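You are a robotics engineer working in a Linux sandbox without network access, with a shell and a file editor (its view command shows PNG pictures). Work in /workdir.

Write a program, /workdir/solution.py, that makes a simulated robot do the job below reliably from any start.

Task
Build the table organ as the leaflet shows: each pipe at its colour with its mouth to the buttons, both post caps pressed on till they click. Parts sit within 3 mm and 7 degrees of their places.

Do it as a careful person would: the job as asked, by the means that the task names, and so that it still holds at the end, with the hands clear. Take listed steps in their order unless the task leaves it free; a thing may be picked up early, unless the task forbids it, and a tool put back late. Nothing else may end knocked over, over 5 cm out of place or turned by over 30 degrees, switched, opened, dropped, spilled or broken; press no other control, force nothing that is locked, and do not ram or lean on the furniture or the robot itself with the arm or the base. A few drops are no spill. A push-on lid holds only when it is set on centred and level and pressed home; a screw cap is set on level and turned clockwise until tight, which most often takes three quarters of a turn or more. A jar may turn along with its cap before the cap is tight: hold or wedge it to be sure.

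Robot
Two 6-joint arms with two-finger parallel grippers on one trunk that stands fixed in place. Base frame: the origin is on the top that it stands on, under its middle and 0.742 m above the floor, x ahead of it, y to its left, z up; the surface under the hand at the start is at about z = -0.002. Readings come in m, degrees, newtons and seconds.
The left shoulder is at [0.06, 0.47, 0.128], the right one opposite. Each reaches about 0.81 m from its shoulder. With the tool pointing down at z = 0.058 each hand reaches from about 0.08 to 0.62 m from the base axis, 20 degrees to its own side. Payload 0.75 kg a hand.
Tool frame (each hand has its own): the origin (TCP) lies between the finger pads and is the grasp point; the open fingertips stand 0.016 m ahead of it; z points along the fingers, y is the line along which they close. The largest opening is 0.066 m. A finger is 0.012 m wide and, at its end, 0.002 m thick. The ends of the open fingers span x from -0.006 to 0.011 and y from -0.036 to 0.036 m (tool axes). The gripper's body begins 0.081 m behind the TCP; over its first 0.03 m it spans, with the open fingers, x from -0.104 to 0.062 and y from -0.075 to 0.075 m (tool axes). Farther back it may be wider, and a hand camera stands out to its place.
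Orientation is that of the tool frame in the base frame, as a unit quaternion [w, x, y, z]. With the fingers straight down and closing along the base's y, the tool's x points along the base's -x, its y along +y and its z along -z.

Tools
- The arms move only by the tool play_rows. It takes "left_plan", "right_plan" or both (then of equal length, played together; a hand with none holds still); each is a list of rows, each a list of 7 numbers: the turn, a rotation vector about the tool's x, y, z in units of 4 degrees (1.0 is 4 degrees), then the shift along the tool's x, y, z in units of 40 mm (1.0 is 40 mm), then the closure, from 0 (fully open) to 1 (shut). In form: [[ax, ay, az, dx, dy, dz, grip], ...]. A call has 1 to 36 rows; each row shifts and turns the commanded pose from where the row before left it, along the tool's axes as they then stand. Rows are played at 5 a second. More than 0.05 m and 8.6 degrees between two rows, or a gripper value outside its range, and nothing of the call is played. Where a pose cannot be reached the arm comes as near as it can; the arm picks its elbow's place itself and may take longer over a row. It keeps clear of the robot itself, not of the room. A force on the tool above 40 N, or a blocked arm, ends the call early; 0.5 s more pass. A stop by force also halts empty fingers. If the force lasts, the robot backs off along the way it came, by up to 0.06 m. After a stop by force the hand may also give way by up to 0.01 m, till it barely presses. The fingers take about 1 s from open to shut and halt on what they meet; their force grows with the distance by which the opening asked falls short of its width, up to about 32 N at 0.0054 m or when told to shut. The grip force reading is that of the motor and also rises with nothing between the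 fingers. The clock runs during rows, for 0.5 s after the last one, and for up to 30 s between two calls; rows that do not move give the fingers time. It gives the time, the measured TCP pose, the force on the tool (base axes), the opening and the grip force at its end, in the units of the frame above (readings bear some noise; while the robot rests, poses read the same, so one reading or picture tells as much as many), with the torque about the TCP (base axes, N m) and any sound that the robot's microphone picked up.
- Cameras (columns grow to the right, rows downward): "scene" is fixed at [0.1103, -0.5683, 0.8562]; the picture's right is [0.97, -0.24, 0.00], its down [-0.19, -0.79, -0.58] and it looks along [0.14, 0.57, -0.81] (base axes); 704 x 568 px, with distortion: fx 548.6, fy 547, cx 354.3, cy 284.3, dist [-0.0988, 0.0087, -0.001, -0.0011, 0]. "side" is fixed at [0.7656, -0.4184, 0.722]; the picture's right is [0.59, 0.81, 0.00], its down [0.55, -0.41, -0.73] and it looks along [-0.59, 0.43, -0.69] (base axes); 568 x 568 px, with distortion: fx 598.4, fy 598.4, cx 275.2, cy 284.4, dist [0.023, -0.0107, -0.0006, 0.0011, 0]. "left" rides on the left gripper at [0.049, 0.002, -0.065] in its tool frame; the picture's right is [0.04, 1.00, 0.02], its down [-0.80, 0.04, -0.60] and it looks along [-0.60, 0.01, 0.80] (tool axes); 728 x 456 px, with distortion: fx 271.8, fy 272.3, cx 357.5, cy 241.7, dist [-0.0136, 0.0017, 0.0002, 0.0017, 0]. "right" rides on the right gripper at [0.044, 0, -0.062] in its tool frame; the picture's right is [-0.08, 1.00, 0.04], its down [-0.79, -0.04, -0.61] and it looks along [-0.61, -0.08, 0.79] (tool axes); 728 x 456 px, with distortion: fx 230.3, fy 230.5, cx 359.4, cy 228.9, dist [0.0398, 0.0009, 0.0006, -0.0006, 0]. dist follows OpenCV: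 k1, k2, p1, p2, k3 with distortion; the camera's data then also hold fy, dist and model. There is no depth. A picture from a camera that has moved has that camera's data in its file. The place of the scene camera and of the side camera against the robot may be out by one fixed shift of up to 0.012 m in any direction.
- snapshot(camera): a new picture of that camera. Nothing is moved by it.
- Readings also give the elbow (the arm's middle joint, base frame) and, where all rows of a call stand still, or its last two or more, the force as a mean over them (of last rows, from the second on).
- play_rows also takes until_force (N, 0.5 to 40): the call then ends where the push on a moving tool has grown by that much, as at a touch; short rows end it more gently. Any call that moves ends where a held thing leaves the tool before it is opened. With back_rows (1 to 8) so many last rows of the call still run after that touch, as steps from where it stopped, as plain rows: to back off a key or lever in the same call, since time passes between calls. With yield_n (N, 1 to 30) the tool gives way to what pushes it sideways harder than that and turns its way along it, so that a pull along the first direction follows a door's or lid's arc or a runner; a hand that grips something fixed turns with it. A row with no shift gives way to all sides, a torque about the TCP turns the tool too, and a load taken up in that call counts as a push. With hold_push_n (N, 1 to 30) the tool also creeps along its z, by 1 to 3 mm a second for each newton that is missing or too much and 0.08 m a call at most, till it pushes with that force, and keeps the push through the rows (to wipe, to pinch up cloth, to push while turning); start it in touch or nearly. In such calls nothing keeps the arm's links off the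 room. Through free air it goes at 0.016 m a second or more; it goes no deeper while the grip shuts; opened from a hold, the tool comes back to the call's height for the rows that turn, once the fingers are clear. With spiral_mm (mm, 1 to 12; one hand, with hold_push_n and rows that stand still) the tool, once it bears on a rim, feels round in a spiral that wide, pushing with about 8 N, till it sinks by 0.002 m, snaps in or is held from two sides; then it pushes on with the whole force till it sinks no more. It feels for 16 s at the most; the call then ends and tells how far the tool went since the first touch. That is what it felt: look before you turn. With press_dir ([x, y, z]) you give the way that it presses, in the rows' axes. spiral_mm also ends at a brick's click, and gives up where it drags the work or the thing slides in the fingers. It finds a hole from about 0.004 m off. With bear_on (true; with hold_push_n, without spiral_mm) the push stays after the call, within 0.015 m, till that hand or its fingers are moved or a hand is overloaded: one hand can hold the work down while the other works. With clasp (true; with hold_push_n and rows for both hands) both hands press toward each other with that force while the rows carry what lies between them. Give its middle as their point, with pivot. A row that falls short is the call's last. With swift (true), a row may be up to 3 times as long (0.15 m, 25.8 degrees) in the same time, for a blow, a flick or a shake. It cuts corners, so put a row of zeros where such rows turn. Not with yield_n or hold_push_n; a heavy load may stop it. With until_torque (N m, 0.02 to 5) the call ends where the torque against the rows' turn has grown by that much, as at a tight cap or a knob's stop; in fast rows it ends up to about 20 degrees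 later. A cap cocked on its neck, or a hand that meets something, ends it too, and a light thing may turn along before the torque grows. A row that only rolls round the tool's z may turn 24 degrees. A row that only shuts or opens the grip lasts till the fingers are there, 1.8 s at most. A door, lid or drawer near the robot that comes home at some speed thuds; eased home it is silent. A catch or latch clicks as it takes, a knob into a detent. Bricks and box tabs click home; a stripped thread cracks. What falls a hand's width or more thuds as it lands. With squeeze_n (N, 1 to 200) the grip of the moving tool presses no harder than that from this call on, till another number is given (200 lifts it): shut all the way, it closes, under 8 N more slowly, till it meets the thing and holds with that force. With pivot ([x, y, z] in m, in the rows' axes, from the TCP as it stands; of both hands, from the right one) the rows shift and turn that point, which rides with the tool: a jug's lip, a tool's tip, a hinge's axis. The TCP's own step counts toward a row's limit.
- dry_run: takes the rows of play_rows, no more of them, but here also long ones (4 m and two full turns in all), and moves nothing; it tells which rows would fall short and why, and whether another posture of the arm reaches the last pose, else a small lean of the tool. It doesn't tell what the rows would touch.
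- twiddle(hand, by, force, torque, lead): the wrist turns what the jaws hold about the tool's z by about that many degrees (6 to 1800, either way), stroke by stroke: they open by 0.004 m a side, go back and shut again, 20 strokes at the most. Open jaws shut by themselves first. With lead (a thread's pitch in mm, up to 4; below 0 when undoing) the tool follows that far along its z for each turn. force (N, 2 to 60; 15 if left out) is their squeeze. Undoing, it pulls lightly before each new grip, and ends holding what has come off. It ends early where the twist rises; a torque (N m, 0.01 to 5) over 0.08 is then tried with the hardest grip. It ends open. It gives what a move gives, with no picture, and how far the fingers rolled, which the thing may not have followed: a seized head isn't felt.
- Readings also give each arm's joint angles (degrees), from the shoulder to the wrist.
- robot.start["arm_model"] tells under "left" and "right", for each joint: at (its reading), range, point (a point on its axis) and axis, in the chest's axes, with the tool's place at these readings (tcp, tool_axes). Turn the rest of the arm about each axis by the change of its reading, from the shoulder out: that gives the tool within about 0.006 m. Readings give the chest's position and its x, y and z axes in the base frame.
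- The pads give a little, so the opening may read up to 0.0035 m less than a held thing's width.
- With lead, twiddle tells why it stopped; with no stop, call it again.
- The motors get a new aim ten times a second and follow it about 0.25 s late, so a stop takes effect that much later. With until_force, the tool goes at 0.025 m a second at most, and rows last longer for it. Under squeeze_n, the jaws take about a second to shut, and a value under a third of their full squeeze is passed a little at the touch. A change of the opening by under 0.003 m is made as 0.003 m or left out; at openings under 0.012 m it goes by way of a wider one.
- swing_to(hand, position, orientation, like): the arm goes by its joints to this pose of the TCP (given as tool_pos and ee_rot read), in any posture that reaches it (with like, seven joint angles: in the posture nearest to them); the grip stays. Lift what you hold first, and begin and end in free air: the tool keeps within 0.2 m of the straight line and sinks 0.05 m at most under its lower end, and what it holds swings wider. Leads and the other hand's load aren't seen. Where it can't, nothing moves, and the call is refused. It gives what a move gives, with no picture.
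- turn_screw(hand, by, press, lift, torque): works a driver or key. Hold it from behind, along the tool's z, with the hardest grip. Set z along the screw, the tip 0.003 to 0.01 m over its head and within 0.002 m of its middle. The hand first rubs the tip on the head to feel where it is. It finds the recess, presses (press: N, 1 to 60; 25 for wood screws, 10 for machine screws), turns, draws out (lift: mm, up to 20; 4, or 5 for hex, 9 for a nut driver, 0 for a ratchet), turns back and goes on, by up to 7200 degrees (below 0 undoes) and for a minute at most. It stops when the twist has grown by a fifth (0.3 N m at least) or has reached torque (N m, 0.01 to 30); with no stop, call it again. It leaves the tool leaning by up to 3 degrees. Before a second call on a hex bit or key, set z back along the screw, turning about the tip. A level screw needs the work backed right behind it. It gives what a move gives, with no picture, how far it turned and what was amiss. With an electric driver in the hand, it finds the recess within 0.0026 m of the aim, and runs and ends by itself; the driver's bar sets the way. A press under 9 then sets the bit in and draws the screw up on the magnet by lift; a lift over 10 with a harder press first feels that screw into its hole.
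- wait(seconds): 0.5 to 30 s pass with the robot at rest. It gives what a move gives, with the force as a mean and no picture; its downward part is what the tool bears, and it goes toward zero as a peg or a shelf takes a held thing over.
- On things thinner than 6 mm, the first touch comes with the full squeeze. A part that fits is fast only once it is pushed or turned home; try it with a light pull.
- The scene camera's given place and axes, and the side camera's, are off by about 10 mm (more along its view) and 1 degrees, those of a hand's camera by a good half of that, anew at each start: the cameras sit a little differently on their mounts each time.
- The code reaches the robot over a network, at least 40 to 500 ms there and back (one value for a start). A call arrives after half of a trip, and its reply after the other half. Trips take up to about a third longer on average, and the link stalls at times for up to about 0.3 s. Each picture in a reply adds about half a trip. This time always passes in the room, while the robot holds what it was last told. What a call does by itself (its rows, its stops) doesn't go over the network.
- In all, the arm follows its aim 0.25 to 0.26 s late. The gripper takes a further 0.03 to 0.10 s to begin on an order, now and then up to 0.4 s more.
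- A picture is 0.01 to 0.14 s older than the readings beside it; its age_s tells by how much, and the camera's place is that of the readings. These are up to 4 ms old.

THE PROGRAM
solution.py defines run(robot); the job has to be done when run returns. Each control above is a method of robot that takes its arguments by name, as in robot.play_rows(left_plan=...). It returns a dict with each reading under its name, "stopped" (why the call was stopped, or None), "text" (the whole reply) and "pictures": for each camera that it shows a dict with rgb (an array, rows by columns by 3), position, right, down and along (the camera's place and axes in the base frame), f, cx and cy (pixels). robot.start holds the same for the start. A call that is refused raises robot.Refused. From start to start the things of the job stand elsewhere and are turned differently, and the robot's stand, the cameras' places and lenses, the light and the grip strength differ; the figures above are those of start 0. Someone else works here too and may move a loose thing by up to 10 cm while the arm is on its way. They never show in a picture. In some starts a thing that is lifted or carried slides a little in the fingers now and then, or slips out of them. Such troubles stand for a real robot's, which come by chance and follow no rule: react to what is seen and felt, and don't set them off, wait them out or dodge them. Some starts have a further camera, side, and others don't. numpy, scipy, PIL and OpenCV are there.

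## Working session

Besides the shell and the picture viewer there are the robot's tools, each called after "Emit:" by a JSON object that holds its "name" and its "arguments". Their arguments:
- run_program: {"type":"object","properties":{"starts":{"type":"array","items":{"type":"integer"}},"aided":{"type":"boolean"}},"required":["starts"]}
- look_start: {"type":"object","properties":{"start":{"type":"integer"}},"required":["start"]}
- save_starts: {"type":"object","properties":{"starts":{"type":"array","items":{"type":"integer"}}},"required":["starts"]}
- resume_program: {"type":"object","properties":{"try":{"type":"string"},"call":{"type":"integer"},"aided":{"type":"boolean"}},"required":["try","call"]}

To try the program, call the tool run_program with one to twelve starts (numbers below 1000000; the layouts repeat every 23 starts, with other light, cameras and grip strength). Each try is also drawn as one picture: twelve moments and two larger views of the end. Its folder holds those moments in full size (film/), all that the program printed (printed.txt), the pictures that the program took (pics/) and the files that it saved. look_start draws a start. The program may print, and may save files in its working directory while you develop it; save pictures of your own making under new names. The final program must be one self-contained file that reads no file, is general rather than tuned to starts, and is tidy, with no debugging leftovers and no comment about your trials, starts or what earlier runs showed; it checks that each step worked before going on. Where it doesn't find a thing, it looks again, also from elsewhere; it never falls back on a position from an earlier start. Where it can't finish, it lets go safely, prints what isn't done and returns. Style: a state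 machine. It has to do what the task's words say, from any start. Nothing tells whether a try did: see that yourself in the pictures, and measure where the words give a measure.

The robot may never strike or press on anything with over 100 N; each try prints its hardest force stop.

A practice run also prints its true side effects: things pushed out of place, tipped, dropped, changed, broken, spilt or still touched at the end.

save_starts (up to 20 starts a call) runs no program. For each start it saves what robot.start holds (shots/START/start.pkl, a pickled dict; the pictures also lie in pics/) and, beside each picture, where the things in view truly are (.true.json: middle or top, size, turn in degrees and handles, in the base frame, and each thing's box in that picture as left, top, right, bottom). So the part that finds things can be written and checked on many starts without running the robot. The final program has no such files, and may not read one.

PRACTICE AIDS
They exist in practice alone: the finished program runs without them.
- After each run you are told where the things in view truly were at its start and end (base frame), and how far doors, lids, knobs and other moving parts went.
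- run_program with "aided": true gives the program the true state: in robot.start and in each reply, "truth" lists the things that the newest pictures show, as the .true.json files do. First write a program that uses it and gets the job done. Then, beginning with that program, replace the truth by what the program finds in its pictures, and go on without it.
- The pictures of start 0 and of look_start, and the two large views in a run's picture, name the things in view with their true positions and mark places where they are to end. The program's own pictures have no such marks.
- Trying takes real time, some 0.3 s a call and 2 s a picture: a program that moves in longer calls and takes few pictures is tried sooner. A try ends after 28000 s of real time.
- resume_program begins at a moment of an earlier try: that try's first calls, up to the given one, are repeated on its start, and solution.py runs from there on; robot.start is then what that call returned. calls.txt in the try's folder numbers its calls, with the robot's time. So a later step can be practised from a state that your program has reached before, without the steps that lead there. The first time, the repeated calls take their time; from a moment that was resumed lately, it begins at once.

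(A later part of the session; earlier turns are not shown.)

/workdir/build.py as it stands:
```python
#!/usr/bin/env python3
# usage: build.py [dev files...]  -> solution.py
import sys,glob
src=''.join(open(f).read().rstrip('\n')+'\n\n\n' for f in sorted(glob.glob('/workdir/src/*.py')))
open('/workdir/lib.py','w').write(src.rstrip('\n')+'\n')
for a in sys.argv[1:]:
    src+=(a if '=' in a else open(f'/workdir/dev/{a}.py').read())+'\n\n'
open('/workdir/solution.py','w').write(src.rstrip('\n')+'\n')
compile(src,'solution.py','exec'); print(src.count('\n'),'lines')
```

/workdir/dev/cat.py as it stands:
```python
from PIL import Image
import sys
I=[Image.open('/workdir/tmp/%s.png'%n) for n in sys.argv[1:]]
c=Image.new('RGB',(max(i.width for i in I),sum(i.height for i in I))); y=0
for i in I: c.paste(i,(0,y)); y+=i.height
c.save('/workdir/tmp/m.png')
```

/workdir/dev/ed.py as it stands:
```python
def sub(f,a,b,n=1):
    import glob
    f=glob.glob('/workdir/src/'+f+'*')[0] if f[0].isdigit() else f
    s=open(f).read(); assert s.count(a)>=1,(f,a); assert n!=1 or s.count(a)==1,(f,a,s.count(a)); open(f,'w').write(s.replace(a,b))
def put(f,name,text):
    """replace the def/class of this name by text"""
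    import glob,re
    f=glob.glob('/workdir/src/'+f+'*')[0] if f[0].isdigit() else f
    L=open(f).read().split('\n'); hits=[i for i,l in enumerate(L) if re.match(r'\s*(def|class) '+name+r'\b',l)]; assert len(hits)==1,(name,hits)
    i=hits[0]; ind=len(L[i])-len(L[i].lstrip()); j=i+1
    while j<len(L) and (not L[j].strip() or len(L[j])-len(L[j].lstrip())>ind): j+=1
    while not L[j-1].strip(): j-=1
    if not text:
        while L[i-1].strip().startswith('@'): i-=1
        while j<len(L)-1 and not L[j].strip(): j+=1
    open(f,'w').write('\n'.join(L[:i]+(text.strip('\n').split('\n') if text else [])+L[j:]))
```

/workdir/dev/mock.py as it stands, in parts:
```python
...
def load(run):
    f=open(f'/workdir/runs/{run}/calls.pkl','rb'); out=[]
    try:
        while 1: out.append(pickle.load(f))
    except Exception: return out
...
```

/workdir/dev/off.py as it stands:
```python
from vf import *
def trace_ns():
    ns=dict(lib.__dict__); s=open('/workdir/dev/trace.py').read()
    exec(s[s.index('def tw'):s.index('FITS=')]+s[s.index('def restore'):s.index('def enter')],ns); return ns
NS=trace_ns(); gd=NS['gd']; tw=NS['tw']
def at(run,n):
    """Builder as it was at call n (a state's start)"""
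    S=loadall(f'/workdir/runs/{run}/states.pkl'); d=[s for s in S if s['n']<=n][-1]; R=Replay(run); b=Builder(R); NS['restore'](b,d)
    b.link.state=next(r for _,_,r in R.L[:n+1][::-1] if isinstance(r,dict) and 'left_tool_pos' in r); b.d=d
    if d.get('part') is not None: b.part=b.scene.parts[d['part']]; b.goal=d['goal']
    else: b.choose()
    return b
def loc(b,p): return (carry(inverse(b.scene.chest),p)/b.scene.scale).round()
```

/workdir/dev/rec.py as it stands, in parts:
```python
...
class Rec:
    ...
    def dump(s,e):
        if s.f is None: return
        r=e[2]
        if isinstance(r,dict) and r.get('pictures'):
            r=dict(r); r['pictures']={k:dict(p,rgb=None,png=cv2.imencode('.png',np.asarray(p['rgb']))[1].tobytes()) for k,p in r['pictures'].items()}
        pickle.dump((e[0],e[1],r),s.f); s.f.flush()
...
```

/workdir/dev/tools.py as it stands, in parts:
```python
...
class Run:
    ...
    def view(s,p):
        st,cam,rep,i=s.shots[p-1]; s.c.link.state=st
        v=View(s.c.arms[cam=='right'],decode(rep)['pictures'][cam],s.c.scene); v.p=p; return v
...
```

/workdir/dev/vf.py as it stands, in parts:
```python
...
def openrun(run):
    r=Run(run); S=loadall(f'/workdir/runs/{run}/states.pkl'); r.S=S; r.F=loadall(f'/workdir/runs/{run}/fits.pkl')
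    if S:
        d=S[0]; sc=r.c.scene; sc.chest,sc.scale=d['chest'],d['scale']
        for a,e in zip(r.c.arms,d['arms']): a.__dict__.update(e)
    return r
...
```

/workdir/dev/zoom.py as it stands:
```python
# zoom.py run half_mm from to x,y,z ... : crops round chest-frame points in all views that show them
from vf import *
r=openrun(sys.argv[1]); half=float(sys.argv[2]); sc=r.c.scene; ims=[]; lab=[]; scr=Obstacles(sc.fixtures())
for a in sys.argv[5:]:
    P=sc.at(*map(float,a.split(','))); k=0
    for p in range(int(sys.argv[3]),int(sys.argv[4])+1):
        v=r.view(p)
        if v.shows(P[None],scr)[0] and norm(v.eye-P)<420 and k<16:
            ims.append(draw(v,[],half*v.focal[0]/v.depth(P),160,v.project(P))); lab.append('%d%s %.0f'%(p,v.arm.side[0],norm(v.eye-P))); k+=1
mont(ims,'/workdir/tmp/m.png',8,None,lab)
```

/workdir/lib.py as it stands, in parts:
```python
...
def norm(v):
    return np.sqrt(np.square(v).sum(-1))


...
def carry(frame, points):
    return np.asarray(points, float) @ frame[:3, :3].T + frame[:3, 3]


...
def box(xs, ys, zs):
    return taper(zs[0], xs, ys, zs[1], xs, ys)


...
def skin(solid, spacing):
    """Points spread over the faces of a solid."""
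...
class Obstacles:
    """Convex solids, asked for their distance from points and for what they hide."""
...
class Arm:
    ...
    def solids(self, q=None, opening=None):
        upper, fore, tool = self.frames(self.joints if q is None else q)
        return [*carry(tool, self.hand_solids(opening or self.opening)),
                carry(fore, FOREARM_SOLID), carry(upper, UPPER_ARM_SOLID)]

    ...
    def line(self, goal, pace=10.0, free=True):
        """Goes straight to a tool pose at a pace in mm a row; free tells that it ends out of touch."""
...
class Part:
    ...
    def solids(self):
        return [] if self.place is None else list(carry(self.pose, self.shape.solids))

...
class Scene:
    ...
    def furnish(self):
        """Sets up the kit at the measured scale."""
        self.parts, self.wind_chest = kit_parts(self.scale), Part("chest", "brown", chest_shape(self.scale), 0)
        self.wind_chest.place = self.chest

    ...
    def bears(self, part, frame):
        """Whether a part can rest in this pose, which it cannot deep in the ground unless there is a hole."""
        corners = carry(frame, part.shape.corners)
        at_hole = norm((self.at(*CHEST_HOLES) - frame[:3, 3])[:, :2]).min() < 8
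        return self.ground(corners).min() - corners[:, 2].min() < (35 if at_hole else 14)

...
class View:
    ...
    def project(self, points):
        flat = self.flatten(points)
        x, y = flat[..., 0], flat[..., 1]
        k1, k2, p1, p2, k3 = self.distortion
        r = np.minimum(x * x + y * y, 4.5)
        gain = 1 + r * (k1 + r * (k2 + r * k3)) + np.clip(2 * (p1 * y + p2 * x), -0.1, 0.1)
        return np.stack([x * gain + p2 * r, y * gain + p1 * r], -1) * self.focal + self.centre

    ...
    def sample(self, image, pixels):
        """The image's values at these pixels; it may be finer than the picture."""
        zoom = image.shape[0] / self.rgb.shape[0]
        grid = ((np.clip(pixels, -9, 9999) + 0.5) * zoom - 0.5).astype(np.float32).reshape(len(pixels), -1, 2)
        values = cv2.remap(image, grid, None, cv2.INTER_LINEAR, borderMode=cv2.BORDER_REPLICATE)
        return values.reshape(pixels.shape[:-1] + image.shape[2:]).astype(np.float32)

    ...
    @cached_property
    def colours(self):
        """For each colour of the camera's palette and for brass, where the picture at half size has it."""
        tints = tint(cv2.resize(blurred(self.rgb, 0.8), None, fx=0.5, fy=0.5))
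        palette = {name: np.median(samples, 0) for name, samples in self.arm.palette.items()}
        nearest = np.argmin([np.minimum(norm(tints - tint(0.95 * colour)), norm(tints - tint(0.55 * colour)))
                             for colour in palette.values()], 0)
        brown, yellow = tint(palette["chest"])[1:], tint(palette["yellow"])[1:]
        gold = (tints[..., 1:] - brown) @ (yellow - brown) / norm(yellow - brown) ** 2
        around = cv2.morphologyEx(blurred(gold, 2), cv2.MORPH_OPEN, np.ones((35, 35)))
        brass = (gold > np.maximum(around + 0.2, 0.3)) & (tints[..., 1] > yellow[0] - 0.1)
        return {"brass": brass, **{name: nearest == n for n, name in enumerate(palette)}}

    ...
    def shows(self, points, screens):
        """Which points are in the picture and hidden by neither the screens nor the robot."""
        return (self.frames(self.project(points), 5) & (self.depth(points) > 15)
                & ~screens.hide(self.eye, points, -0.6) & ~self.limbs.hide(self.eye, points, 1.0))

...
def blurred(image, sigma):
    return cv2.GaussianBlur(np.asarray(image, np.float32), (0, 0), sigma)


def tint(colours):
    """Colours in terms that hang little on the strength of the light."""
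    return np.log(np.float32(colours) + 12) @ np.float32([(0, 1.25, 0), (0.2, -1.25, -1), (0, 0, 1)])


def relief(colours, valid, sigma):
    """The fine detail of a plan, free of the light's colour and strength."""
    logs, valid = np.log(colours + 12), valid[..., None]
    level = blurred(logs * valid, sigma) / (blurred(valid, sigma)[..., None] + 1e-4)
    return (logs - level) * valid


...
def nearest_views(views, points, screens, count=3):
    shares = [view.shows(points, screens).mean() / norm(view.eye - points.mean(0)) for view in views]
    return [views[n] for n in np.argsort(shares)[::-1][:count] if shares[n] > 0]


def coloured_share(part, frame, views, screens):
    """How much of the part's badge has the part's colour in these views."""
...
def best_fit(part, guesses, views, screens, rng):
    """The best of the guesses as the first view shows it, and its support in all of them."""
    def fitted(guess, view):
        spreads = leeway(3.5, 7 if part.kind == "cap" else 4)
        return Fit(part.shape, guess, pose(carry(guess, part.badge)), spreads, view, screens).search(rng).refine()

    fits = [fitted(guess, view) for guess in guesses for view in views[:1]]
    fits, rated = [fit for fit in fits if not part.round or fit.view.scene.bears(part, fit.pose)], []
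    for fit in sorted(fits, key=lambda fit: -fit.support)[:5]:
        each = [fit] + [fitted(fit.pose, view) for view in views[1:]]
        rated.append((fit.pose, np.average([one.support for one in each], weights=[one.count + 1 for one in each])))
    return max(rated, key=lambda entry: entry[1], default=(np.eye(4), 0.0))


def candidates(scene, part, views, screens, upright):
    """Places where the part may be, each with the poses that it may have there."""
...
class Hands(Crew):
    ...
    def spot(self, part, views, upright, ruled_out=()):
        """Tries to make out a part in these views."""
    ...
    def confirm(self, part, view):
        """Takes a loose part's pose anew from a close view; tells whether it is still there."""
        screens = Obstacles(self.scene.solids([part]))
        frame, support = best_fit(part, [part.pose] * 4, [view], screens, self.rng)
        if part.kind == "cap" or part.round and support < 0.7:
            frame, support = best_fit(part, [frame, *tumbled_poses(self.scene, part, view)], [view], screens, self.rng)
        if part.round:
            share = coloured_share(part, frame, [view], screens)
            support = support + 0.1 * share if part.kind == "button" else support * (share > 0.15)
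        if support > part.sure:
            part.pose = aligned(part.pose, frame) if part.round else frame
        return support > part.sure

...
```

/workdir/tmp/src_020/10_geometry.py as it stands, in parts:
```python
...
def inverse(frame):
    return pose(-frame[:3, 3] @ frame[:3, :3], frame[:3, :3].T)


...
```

```bash
cd /workdir; cat > tmp/t35.py <<'EOF'
from vf import *
D={**pickle.load(open('tmp/c1.pkl','rb')),**pickle.load(open('tmp/c2.pkl','rb'))}
D['022_start26','left']['brass']=np.array([93,67,24.5]); D['022_start26','right']['brass']=np.array([84,59,21.])
for off in (12,4):
  for w in (1,2):
    T=lambda c:tint(np.array(c)+off-12)[1:]*(w,1)
    def g(d,c): b,y=T(d['chest']),T(d['yellow']); return (T(c)-b)@(y-b)/norm(y-b)**2
    for k,f in (('brass',1),('wood',1),('chest',.4),('mat',1),('orange',1)):
        x=np.array([g(d,d[k]*f) for d in D.values() if k in d]); print(off,w,k,'%.2f %.2f'%(x.mean(),x.std()),np.sort(x)[[0,1,2,3,4,-2,-1]])
EOF
./py tmp/t35.py
```

```text
12 1 brass 0.60 0.22 [-0.01  0.2   0.24  0.25  0.28  0.94  1.18]
12 1 wood 0.01 0.16 [-0.37 -0.35 -0.35 -0.27 -0.26  0.27  0.32]
12 1 chest -0.08 0.03 [-0.18 -0.16 -0.15 -0.15 -0.14 -0.03 -0.01]
12 1 mat -0.65 0.16 [-1.   -0.95 -0.95 -0.89 -0.86 -0.38 -0.36]
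12 1 orange 0.13 0.11 [-0.1  -0.04 -0.03  0.01  0.02  0.44  0.48]
12 2 brass 0.59 0.17 [-0.19  0.25  0.31  0.31  0.37  0.84  0.86]
12 2 wood 0.45 0.13 [0.09 0.16 0.18 0.18 0.23 0.68 0.68]
12 2 chest 0.04 0.03 [-0.03 -0.01 -0.01 -0.    0.    0.1   0.11]
12 2 mat -0.32 0.14 [-0.63 -0.58 -0.57 -0.55 -0.55 -0.05  0.02]
12 2 orange -0.20 0.08 [-0.39 -0.33 -0.32 -0.31 -0.3   0.06  0.09]
4 1 brass 0.66 0.25 [0.02 0.17 0.25 0.32 0.32 1.1  1.37]
4 1 wood -0.02 0.17 [-0.41 -0.41 -0.38 -0.31 -0.31  0.26  0.33]
4 1 chest -0.04 0.02 [-0.09 -0.07 -0.07 -0.07 -0.06 -0.01 -0.  ]
4 1 mat -0.69 0.16 [-1.05 -1.01 -1.   -0.94 -0.93 -0.39 -0.38]
4 1 orange 0.15 0.12 [-0.1  -0.04 -0.02  0.02  0.03  0.54  0.54]
4 2 brass 0.61 0.17 [-0.19  0.25  0.33  0.34  0.4   0.87  0.93]
4 2 wood 0.44 0.14 [0.07 0.13 0.14 0.15 0.21 0.68 0.68]
4 2 chest 0.01 0.01 [-0.03 -0.01 -0.01 -0.01 -0.01  0.04  0.04]
4 2 mat -0.37 0.15 [-0.69 -0.65 -0.63 -0.62 -0.62 -0.09 -0.02]
4 2 orange -0.18 0.09 [-0.38 -0.32 -0.31 -0.3  -0.27  0.11  0.16]
```

```bash
cd /workdir; cat > tmp/t37.py <<'EOF'
from off import *
run='022_start41'; r=openrun(run); b=at(run,r.S[1]['n']); sc=b.scene; p=sc.parts[-1]; p.place=None
print(loc(b,np.array([336,341,19.])))
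V=[r.view(k) for k in range(27,37)]; scr=Obstacles(sc.solids([p]))
for pts,g in itertools.islice(candidates(sc,p,V,scr,True),8):
    N=nearest_views(V,pts,scr); f,s=best_fit(p,g,N,scr,b.rng); print(loc(b,pts[0]),[v.p for v in N],round(s,2),round(coloured_share(p,f,N,scr),2))
EOF
./py tmp/t37.py; ./py dev/vf.py 022_start41 6 250 248:60 267:60 269:60 290:60 295:60 300:60; cp tmp/m.png tmp/m1.png;  ./py dev/zoom.py 022_start41 40 25 36 -37,395,-14 -40,-566,-14; python3 dev/cat.py m1 m
```

```text
[-42. 392. -26.]
[-151.  146.  -17.] [32, 36, 34] 0.4 0.56
[-177.  145.  -18.] [32, 36, 34] 0.37 0.59
[-230.  434.  -23.] [36, 35] 0.33 0.69
[ -32. -538.  -15.] [30] 0.46 0.85
[ -89. -557.  -15.] [30] 0.42 0.52
[-114. -560.  -15.] [30] 0.46 0.22
[-148. -576.  -16.] [30] 0.31 0.66
[ -71. -539.  -14.] [30] 0.49 0.75
```

View /workdir/tmp/m.png

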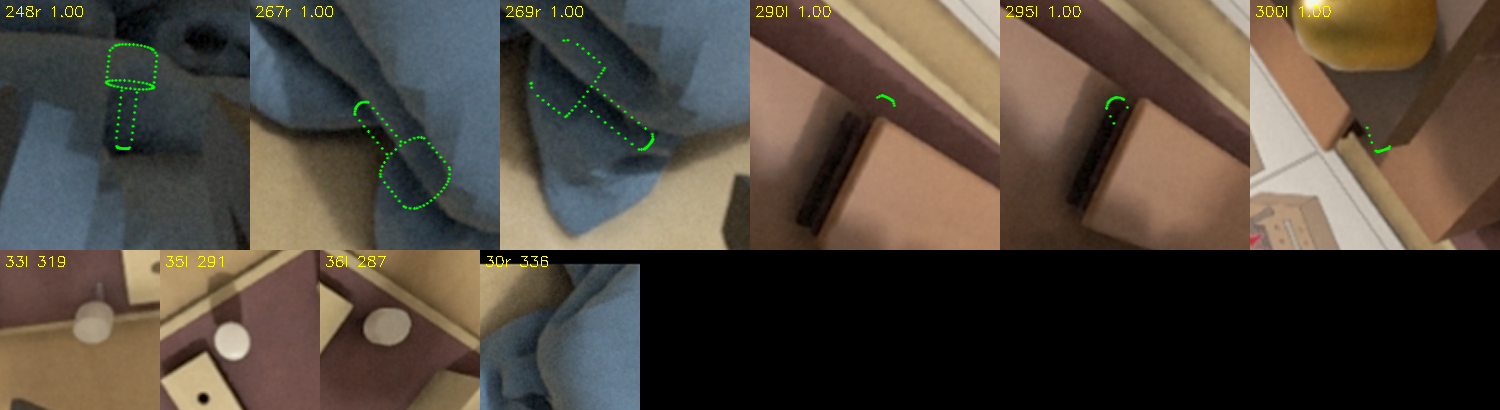

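```bash
cd /workdir; cat > tmp/t38.py <<'EOF'
from vf import *
D=[]
for run in sys.argv[2:]:
    r=openrun(run); sc=r.c.scene; B=[carry(p[0],31*sc.scale*Z) for p in r.S[1]['parts'][11:] if p[0] is not None]
    B=[P for P in B if abs(carry(inverse(sc.chest),P)[1])<480]
    sc.furnish()
    for p,q in zip(sc.parts[:9],r.S[1]['parts']): p.place=q[0]
    scr=Obstacles(sc.solids()); last=r.S[1]['pics']
    def add(tag,v,P,h=3):
        if v.shows(P[None],scr)[0] and norm(v.eye-P)<400: D.append((run,tag,v.p,np.median(v.sample(v.rgb,v.project(P+skin(box((-h,h),(-h,h),(0,.1)),3))),0),{k:np.median(s,0) for k,s in v.arm.palette.items()}))
    for p in range(26,min(last,37)+1):
        v=r.view(p)
        for P in B: add('button',v,P)
        for s in (1,-1):
            add('wood',v,sc.at(-76,s*232,-29)); add('wood',v,sc.at(-76,s*290,-29)); add('mat',v,sc.at(-195,s*220,-43)); add('table',v,sc.at(-250,s*250,-51)); add('table',v,sc.at(50,s*450,-51))
    if run[:3] in('019','022'):
      for f in r.F:
        if f[0]=='confirm' and 'button' in f[1] and f[4] and min(norm(carry(f[3],30*Z)-P) for P in B)<10: add('close',r.view(f[2]),carry(f[3],30*Z))
pickle.dump(D,open(sys.argv[1],'wb'))
EOF
./py tmp/t38.py tmp/c1.pkl $(cd runs; ls -d 018_start{1,3,5,10,15,19} 019*) & ./py tmp/t38.py tmp/c2.pkl $(cd runs; ls -d 020* 022*); wait
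cat > tmp/t39.py <<'EOF'
from vf import *
D=pickle.load(open('tmp/c1.pkl','rb'))+pickle.load(open('tmp/c2.pkl','rb'))
I=np.full((500,1200,3),255,np.uint8); col=dict(button=(0,0,0),close=(255,0,0),wood=(0,170,0),mat=(0,0,255),table=(0,160,255))
for x in np.arange(-.2,1,.2): cv2.line(I,(int(150+450*x),0),(int(150+450*x),500),(200,)*3); cv2.line(I,(int(750+450*x),0),(int(750+450*x),500),(200,)*3); cv2.putText(I,'%.1f'%x,(int(150+450*x),495),0,.4,0); cv2.line(I,(0,int(400-600*x)),(600,int(400-600*x)),(200,)*3); cv2.putText(I,'%.1f'%x,(0,int(400-600*x)),0,.4,0)
for x in (.25,.5,1): cv2.line(I,(600,int(480-350*x)),(1200,int(480-350*x)),(200,)*3); cv2.putText(I,str(x),(600,int(480-350*x)),0,.4,0)
for run,tag,p,c,pal in sorted(D,key=lambda d:d[1] in('button','close')):
    t=tint(c)-tint(pal['white']); cv2.circle(I,(int(150-450*t[2]),int(400-600*t[1])),1,col[tag],-1); cv2.circle(I,(int(750-450*t[2]),int(480-350*c[1]/pal['white'][1])),1,col[tag],-1)
cv2.imwrite('tmp/m.png',I)
EOF
./py tmp/t39.py
```

```text
(no output)
```

View /workdir/tmp/m.png

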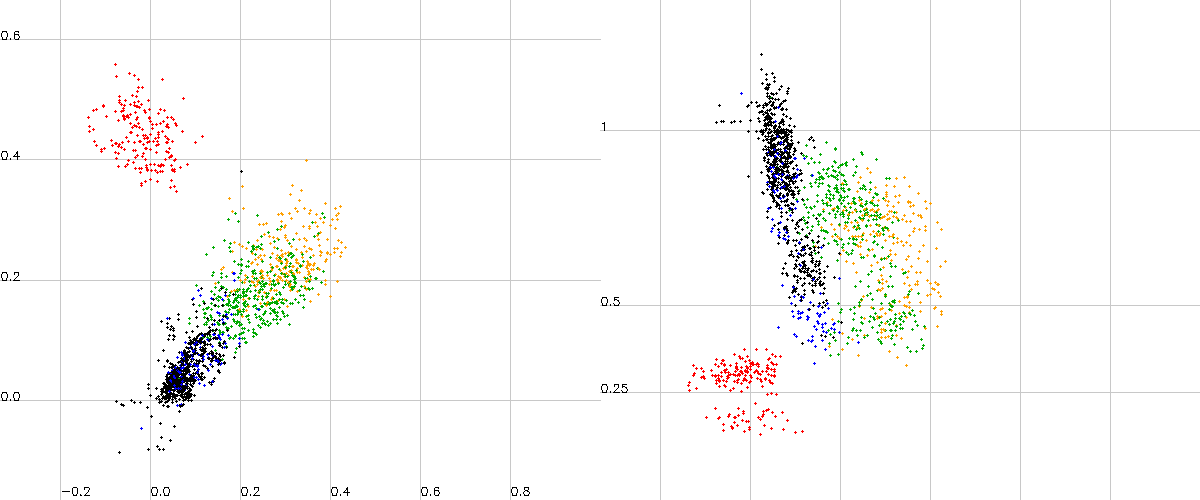

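```bash
cd /workdir; cat > tmp/e5.py <<'EOF'
from ed import *
put('50','colours','''
    def colours(self):
        """For each colour of the camera's palette and for brass, how far the picture at half size has it."""
        tints = tint(cv2.resize(blurred(self.rgb, 0.8), None, fx=0.5, fy=0.5))
        palette = {name: np.median(samples, 0) for name, samples in self.arm.palette.items()}
        nearest = np.argmin([np.minimum(norm(tints - tint(0.95 * colour)), norm(tints - tint(0.55 * colour)))
                             for colour in palette.values()], 0)
        return {**{name: nearest == n for n, name in enumerate(palette)},
                "white": whiteness(tints, tint(palette["white"])),
                "brass": brassiness(tints, tint(palette["chest"]), tint(palette["yellow"]))}
''')
sub('50','''def relief(''','''def whiteness(tints, white):
    """How far tints are those of white things, which look warmer in the shade."""
    light, red, blue = np.moveaxis(tints - white, -1, 0)
    warmth = 0.6 * light - blue
    return np.clip((0.135 - warmth) / 0.05, 0, 1) * (warmth > -0.1) * (light > -0.22) * (np.abs(red - 0.06) < 0.17)


def brassiness(tints, brown, yellow):
    """How far tints lie on the way from the chest's brown to yellow, and farther so than their surroundings."""
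    way = (yellow - brown) * (0, 1, 1)
    gold = (tints - brown) @ way / (way @ way)
    around = cv2.morphologyEx(blurred(gold, 2), cv2.MORPH_OPEN, np.ones((35, 35)))
    level = np.where(tints[..., 2] < brown[2] + 0.12, np.clip(2.5 * gold + 0.25, 0, 1), gold > 0.3)
    return level * (gold > around + 0.2) * (tints[..., 1] > yellow[1] - 0.1)


def relief(''')
sub('80','''        if part.round:
            share = coloured_share(part, frame, [view], screens)
            support = support + 0.1 * share if part.kind == "button" else support * (share > 0.15)
''','''        if part.round:
            share = coloured_share(part, frame, [view], screens)
            support = (support + 0.05 * share) * (share > 0.18)
''')
sub('65','''if not part.round or fit.view.scene.bears(part, fit.pose)], []''','''if fit.count > 20 and (not part.round or fit.view.scene.bears(part, fit.pose))], []''')
EOF
./py tmp/e5.py; python3 build.py rec trace "TMAX=3600"; cat > dev/sv2.py <<'EOF'
# survey replay: sv2.py runs...
from off import *
for run in sys.argv[1:]:
    r=openrun(run); b=at(run,r.S[0]['n']); sc=b.scene; first=r.S[0]['pics']; t=time.time()
    V=[r.view(k) for k in range(first+1,min(first+10,r.S[1]['pics'])+1)]
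    for kinds,up in((("rack","pipe","button"),True),(("pipe","cap"),False)):
        for p in sc.parts:
            if p.place is None and p.kind in kinds: b.spot(p,V,up)
    out=[]; T=r.truth; unl=0
    for p in sc.parts:
        if p.place is None: out.append('MISSING '+p.name); continue
        if p.kind=='cap': out.append('cap%s'%loc(b,p.middle)[:2].astype(int)); continue
        d=min(norm((1e3*np.array(x['centre'])-p.middle)[:2]) for x in T if p.kind in x['name'].split()[-1] and (p.kind!='pipe' or p.colour in x['name']))
        if d>10: out.append('%s%s'%(p.name if p.kind!='button' else 'b',loc(b,p.middle)[:2].astype(int)))
    print(run[9:],*out,flush=True)
EOF
./py dev/sv2.py $(cd runs; ls -d 018_start{1,3,5,10,15,19} 019* 020_start12) > tmp/o1 & ./py dev/sv2.py $(cd runs; ls -d 020_start1[3-8] 022*) > tmp/o2; wait; cat tmp/o1 tmp/o2
```

```text
2467 lines
1 cap[-192  340] cap[-225 -308] b[ -88 -400]
10 cap[-137  323] cap[-154 -351] b[ -89 -402]
15 cap[-177  356] cap[-109 -340] b[ -17 -389]
19 red pipe[  37 -211] orange pipe[  35 -318] cap[-241  293] cap[-210 -286] b[-107 -450]
3 cap[-159  326] cap[-166 -332] b[ -45 -452]
5 cap[-215  236] cap[-200 -314] b[ -63 -441] MISSING white button
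0 cap[-151 -311] cap[-199  324] b[ -76 -414]
11 orange pipe[  36 -379] blue pipe[ 33 320] cap[-247 -338] cap[-193  355] MISSING white button
2 red pipe[  37 -268] blue pipe[  32 -375] purple pipe[  34 -319] cap[-231  227] cap[-191 -336] b[ -15 -297] b[   1 -196] b[ -28 -241] b[ -96 -392]
4 cap[-234 -330] cap[-239  326] MISSING white button
6 cap[-253 -277] cap[-200  252] b[ -76 -376] MISSING white button
7 cap[-210 -258] cap[-123  281] b[ -27 -347] MISSING white button
8 teal pipe[  26 -378] cap[-203  257] cap[-149 -322] b[ -15 -331]
9 cap[-169  324] cap[-187 -314] b[  -5 -419]
12 cap[-253  304] cap[-250 -325] b[ -72 -409]
13 cap[-209  244] cap[-134 -334] b[   6 -447]
14 cap[-202 -295] cap[-136  266] b[ -69 -450]
16 blue pipe[ 32 377] cap[-245 -311] cap[-132  251] b[ -23 -381] MISSING white button
17 cap[-156  237] cap[-204 -265] b[ -41 -408]
18 cap[-127 -332] cap[ 12 335] b[ -34 -325]
24 cap[-225 -308] cap[-195  342] b[ -87 -399] MISSING white button MISSING white button
26 orange pipe[  8 261] cap[-161  325] cap[-164 -333] b[ -44 -451] MISSING white button MISSING white button
28 cap[-215  233] cap[-199 -313] b[ -62 -441]
33 cap[-154 -351] cap[-135  331] b[ -89 -402] MISSING white button
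35 cap[-253  305] cap[-247 -324] MISSING white button
37 cap[-135  267] cap[ 100 -203] b[ -68 -451]
38 cap[-177  353] cap[-110 -345] b[ -16 -390]
40 cap[-205 -266] cap[-163  227] b[ -41 -407]
41 cap[-130 -334] cap[-229  281] b[ -35 -328]
42 red pipe[  38 -211] cap[-241  293] cap[-209 -283] MISSING white button
```

```bash
cd /workdir && ls && wc -l src/* && cat src/50_view.py
```

```text
build.py
dev
exp
lg
lib.py
mont.py
pics
py
runs
sb
shots
solution.py
src
start0
tmp
   157 src/10_geometry.py
   336 src/20_arm.py
   388 src/30_kit.py
    69 src/40_paths.py
   188 src/50_view.py
   116 src/55_calibration.py
    75 src/60_fit.py
   185 src/65_find.py
    98 src/70_crew.py
   217 src/75_plan.py
   240 src/80_hands.py
   258 src/90_job.py
  2327 total
# ---------------------------------------------------------------- pictures

class View:
    """A picture of a hand's camera, with the robot's posture at that moment."""

    def __init__(self, arm, picture, scene):
        self.arm, self.scene, self.rgb = arm, scene, np.ascontiguousarray(picture["rgb"], np.uint8)
        self.focal = np.array([picture["f"], picture.get("fy", picture["f"])])
        self.centre = np.array([picture["cx"], picture["cy"]]) - 0.5
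        self.distortion = np.array(picture.get("dist", np.zeros(5)), float)
        self.read_joints, self.read_pose = arm.read_joints, camera_pose(picture)
        self.relocate()
        solids = [solid for each in scene.arms for solid in each.solids()]
        self.robot = [solid for solid in solids if Obstacles([solid]).gaps(self.eye[None])[0] > 9]
        self.limbs = Obstacles(self.robot)

    def relocate(self):
        self.pose = self.arm.correction(self.read_joints) @ self.read_pose @ self.arm.mount_fix
        self.eye = self.pose[:3, 3]

    def depth(self, points):
        return (points - self.eye) @ self.pose[:3, 2]

    def flatten(self, points):
        local = (points - self.eye) @ self.pose[:3, :3]
        return local[..., :2] / np.maximum(local[..., 2:], 2.0)

    def project(self, points):
        flat = self.flatten(points)
        x, y = flat[..., 0], flat[..., 1]
        k1, k2, p1, p2, k3 = self.distortion
        r = np.minimum(x * x + y * y, 4.5)
        gain = 1 + r * (k1 + r * (k2 + r * k3)) + np.clip(2 * (p1 * y + p2 * x), -0.1, 0.1)
        return np.stack([x * gain + p2 * r, y * gain + p1 * r], -1) * self.focal + self.centre

    def rays(self, pixels):
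        seen = ((np.array(pixels, float) - self.centre) / self.focal).reshape(-1, 1, 2)
        flat = cv2.undistortPointsIter(seen, np.eye(3), self.distortion, None, None, (3, 30, 1e-8))[:, 0]
        return unit(np.c_[flat, np.ones(len(flat))] @ self.pose[:3, :3].T)

    def on_level(self, pixels, height):
        rays = self.rays(pixels)
        return self.eye + rays * (height - self.eye[2]) / np.minimum(rays[:, 2:], -1e-3)

    def frames(self, pixels, border=3):
        return np.all((pixels > border) & (pixels < np.array(self.rgb.shape[1::-1]) - 1 - border), -1)

    def sample(self, image, pixels):
        """The image's values at these pixels; it may be finer than the picture."""
        zoom = image.shape[0] / self.rgb.shape[0]
        grid = ((np.clip(pixels, -9, 9999) + 0.5) * zoom - 0.5).astype(np.float32).reshape(len(pixels), -1, 2)
        values = cv2.remap(image, grid, None, cv2.INTER_LINEAR, borderMode=cv2.BORDER_REPLICATE)
        return values.reshape(pixels.shape[:-1] + image.shape[2:]).astype(np.float32)

    @cached_property
    def unmasked(self):
        """One where the picture does not show the robot."""
        mask = np.ones(self.rgb.shape[:2], np.uint8)
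        for solid in self.robot:
            points = skin(solid, 5 if norm(solid - self.eye).min() < 100 else 60)
            points = points[self.depth(points) > 4]
            if len(points) > 2:
                cv2.fillConvexPoly(mask, cv2.convexHull(self.project(points).astype(np.int32)), 0)
        return cv2.erode(mask, np.ones((7, 7), np.uint8))

    @cached_property
    def slopes(self):
        """The colours, and their change to the right and downward."""
        image = blurred(self.rgb, 0.7) + 18
        return image, cv2.Sobel(image, -1, 1, 0, scale=1 / 8), cv2.Sobel(image, -1, 0, 1, scale=1 / 8)

    @cached_property
    def grain(self):
        """How strong an edge has to be to stand out."""
        image, right, _ = self.slopes
        return 0.02 + 2 * np.median(norm(right / image)[self.unmasked > 0])

    @cached_property
    def edge_distances(self):
        """For each of twelve directions, the distance to the next such edge in quarter pixels."""
        image, right, down = self.slopes
        slope = np.sqrt(np.square((right + 1j * down) / blurred(image, 2)).sum(-1)) * (100 / self.grain)
        edges = cv2.Canny(slope.real.astype(np.int16), slope.imag.astype(np.int16), 80, 150, L2gradient=True)
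        angles = 2 * np.angle(slope)
        bare = [(edges == 0) | (np.cos(angles - n * np.pi / 6) < 0.75) for n in range(12)]
        return np.array([np.minimum(4 * cv2.distanceTransform(mask.astype(np.uint8), cv2.DIST_L2, 3), 255)
                         for mask in bare], np.uint8)

    def edge_offsets(self, pixels, normals, reach):
        """How far along its normal the edge lies from each pixel; nan where there is none."""
        steps = np.arange(-reach - 1, reach + 1.1, 0.5)
        lines = pixels[:, None] + steps[:, None] * normals[:, None]
        image, right, down = (self.sample(layer, lines) for layer in self.slopes)
        strengths = norm((right * normals[:, None, :1] + down * normals[:, None, 1:]) / image.mean(1, keepdims=True))
        middle, before, after = strengths[:, 2:-2], strengths[:, :-4], strengths[:, 4:]
        peaks = (middle >= np.maximum(strengths[:, 1:-3], strengths[:, 3:-1])) & (middle > 0.7 * self.grain)
        best = np.arange(len(pixels)), (peaks * np.sqrt(middle) / (1 + (1.5 * steps[2:-2] / reach) ** 2)).argmax(1)
        fine = np.clip((after - before) / np.maximum(4 * middle - 2 * before - 2 * after, 1e-6), -0.5, 0.5)
        return np.where(peaks, steps[2:-2] + fine, np.nan)[best]

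    @cached_property
    def colours(self):
        """For each colour of the camera's palette and for brass, how far the picture at half size has it."""
        tints = tint(cv2.resize(blurred(self.rgb, 0.8), None, fx=0.5, fy=0.5))
        palette = {name: np.median(samples, 0) for name, samples in self.arm.palette.items()}
        nearest = np.argmin([np.minimum(norm(tints - tint(0.95 * colour)), norm(tints - tint(0.55 * colour)))
                             for colour in palette.values()], 0)
        return {**{name: nearest == n for n, name in enumerate(palette)},
                "white": whiteness(tints, tint(palette["white"])),
                "brass": brassiness(tints, tint(palette["chest"]), tint(palette["yellow"]))}

    def mask(self, colour):
        """One where the picture at half size has this colour, leaving out the robot and the chest's strip."""
        mask = np.float32(self.colours[colour])
        strip = carry(self.scene.chest, self.scene.scale * STRIP)
        if (self.depth(strip) > 15).any():
            outline = cv2.convexHull((self.project(strip[self.depth(strip) > 15]) / 2).astype(np.int32))
            cv2.fillConvexPoly(mask, outline, 0)
        return mask * cv2.resize(self.unmasked, mask.shape[::-1])

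    def shows(self, points, screens):
        """Which points are in the picture and hidden by neither the screens nor the robot."""
        return (self.frames(self.project(points), 5) & (self.depth(points) > 15)
                & ~screens.hide(self.eye, points, -0.6) & ~self.limbs.hide(self.eye, points, 1.0))

    def plan(self, frame, xs, ys):
        """The picture laid onto the plane of a frame, and where it is valid."""
        grid = np.stack([*np.meshgrid(xs, ys, indexing="ij"), np.zeros((len(xs), len(ys)))], -1)
        pixels = self.project(carry(frame, grid))
        return self.sample(self.rgb, pixels), self.sample(self.unmasked, pixels) * self.frames(pixels)


def blurred(image, sigma):
    return cv2.GaussianBlur(np.asarray(image, np.float32), (0, 0), sigma)


def tint(colours):
    """Colours in terms that hang little on the strength of the light."""
    return np.log(np.float32(colours) + 12) @ np.float32([(0, 1.25, 0), (0.2, -1.25, -1), (0, 0, 1)])


def whiteness(tints, white):
    """How far tints are those of white things, which look warmer in the shade."""
    light, red, blue = np.moveaxis(tints - white, -1, 0)
    warmth = 0.6 * light - blue
    return np.clip((0.135 - warmth) / 0.05, 0, 1) * (warmth > -0.1) * (light > -0.22) * (np.abs(red - 0.06) < 0.17)


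def brassiness(tints, brown, yellow):
    """How far tints lie on the way from the chest's brown to yellow, and farther so than their surroundings."""
    way = (yellow - brown) * (0, 1, 1)
    gold = (tints - brown) @ way / (way @ way)
    around = cv2.morphologyEx(blurred(gold, 2), cv2.MORPH_OPEN, np.ones((35, 35)))
    level = np.where(tints[..., 2] < brown[2] + 0.12, np.clip(2.5 * gold + 0.25, 0, 1), gold > 0.3)
    return level * (gold > around + 0.2) * (tints[..., 1] > yellow[1] - 0.1)


def relief(colours, valid, sigma):
    """The fine detail of a plan, free of the light's colour and strength."""
    logs, valid = np.log(colours + 12), valid[..., None]
    level = blurred(logs * valid, sigma) / (blurred(valid, sigma)[..., None] + 1e-4)
    return (logs - level) * valid


def best_match(detail, pattern):
    """Where the middle of a pattern fits a plan's detail best, and how well."""
    products = cv2.matchTemplate(detail, pattern, cv2.TM_CCORR)
    energy = cv2.matchTemplate(detail * detail, (pattern != 0).astype(np.float32), cv2.TM_CCORR)
    own = np.square(pattern).sum()
    scores = products / np.sqrt(own * np.maximum(energy, 0.25 * own))
    corner = np.unravel_index(scores.argmax(), scores.shape)
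    return scores[corner], np.array(corner) + (np.array(pattern.shape[:2]) - 1) / 2


def dark_spots(channel, size=25):
    """The middles of the small, compact, dark spots of a picture."""
    grey = blurred(channel, 0.6)
    around = cv2.morphologyEx(grey, cv2.MORPH_CLOSE, cv2.getStructuringElement(cv2.MORPH_ELLIPSE, (size, size)))
    ratio = grey / (around + 1)
    count, labels, stats, _ = cv2.connectedComponentsWithStats(((ratio < 0.72) & (around > 35)).astype(np.uint8))
    spots = []
    for n in range(1, count):
        left, top, width, height, area = stats[n]
        if 6 < area < size * size and area > 0.45 * width * height and max(width, height) < 3 * min(width, height):
            window = np.s_[top:top + height, left:left + width]
            weights = np.clip(0.72 - ratio[window], 0, 0.15) * (labels[window] == n)
            spots.append((np.mgrid[window] * weights).sum((1, 2))[::-1] / weights.sum())
    return np.array(spots).reshape(-1, 2)
```

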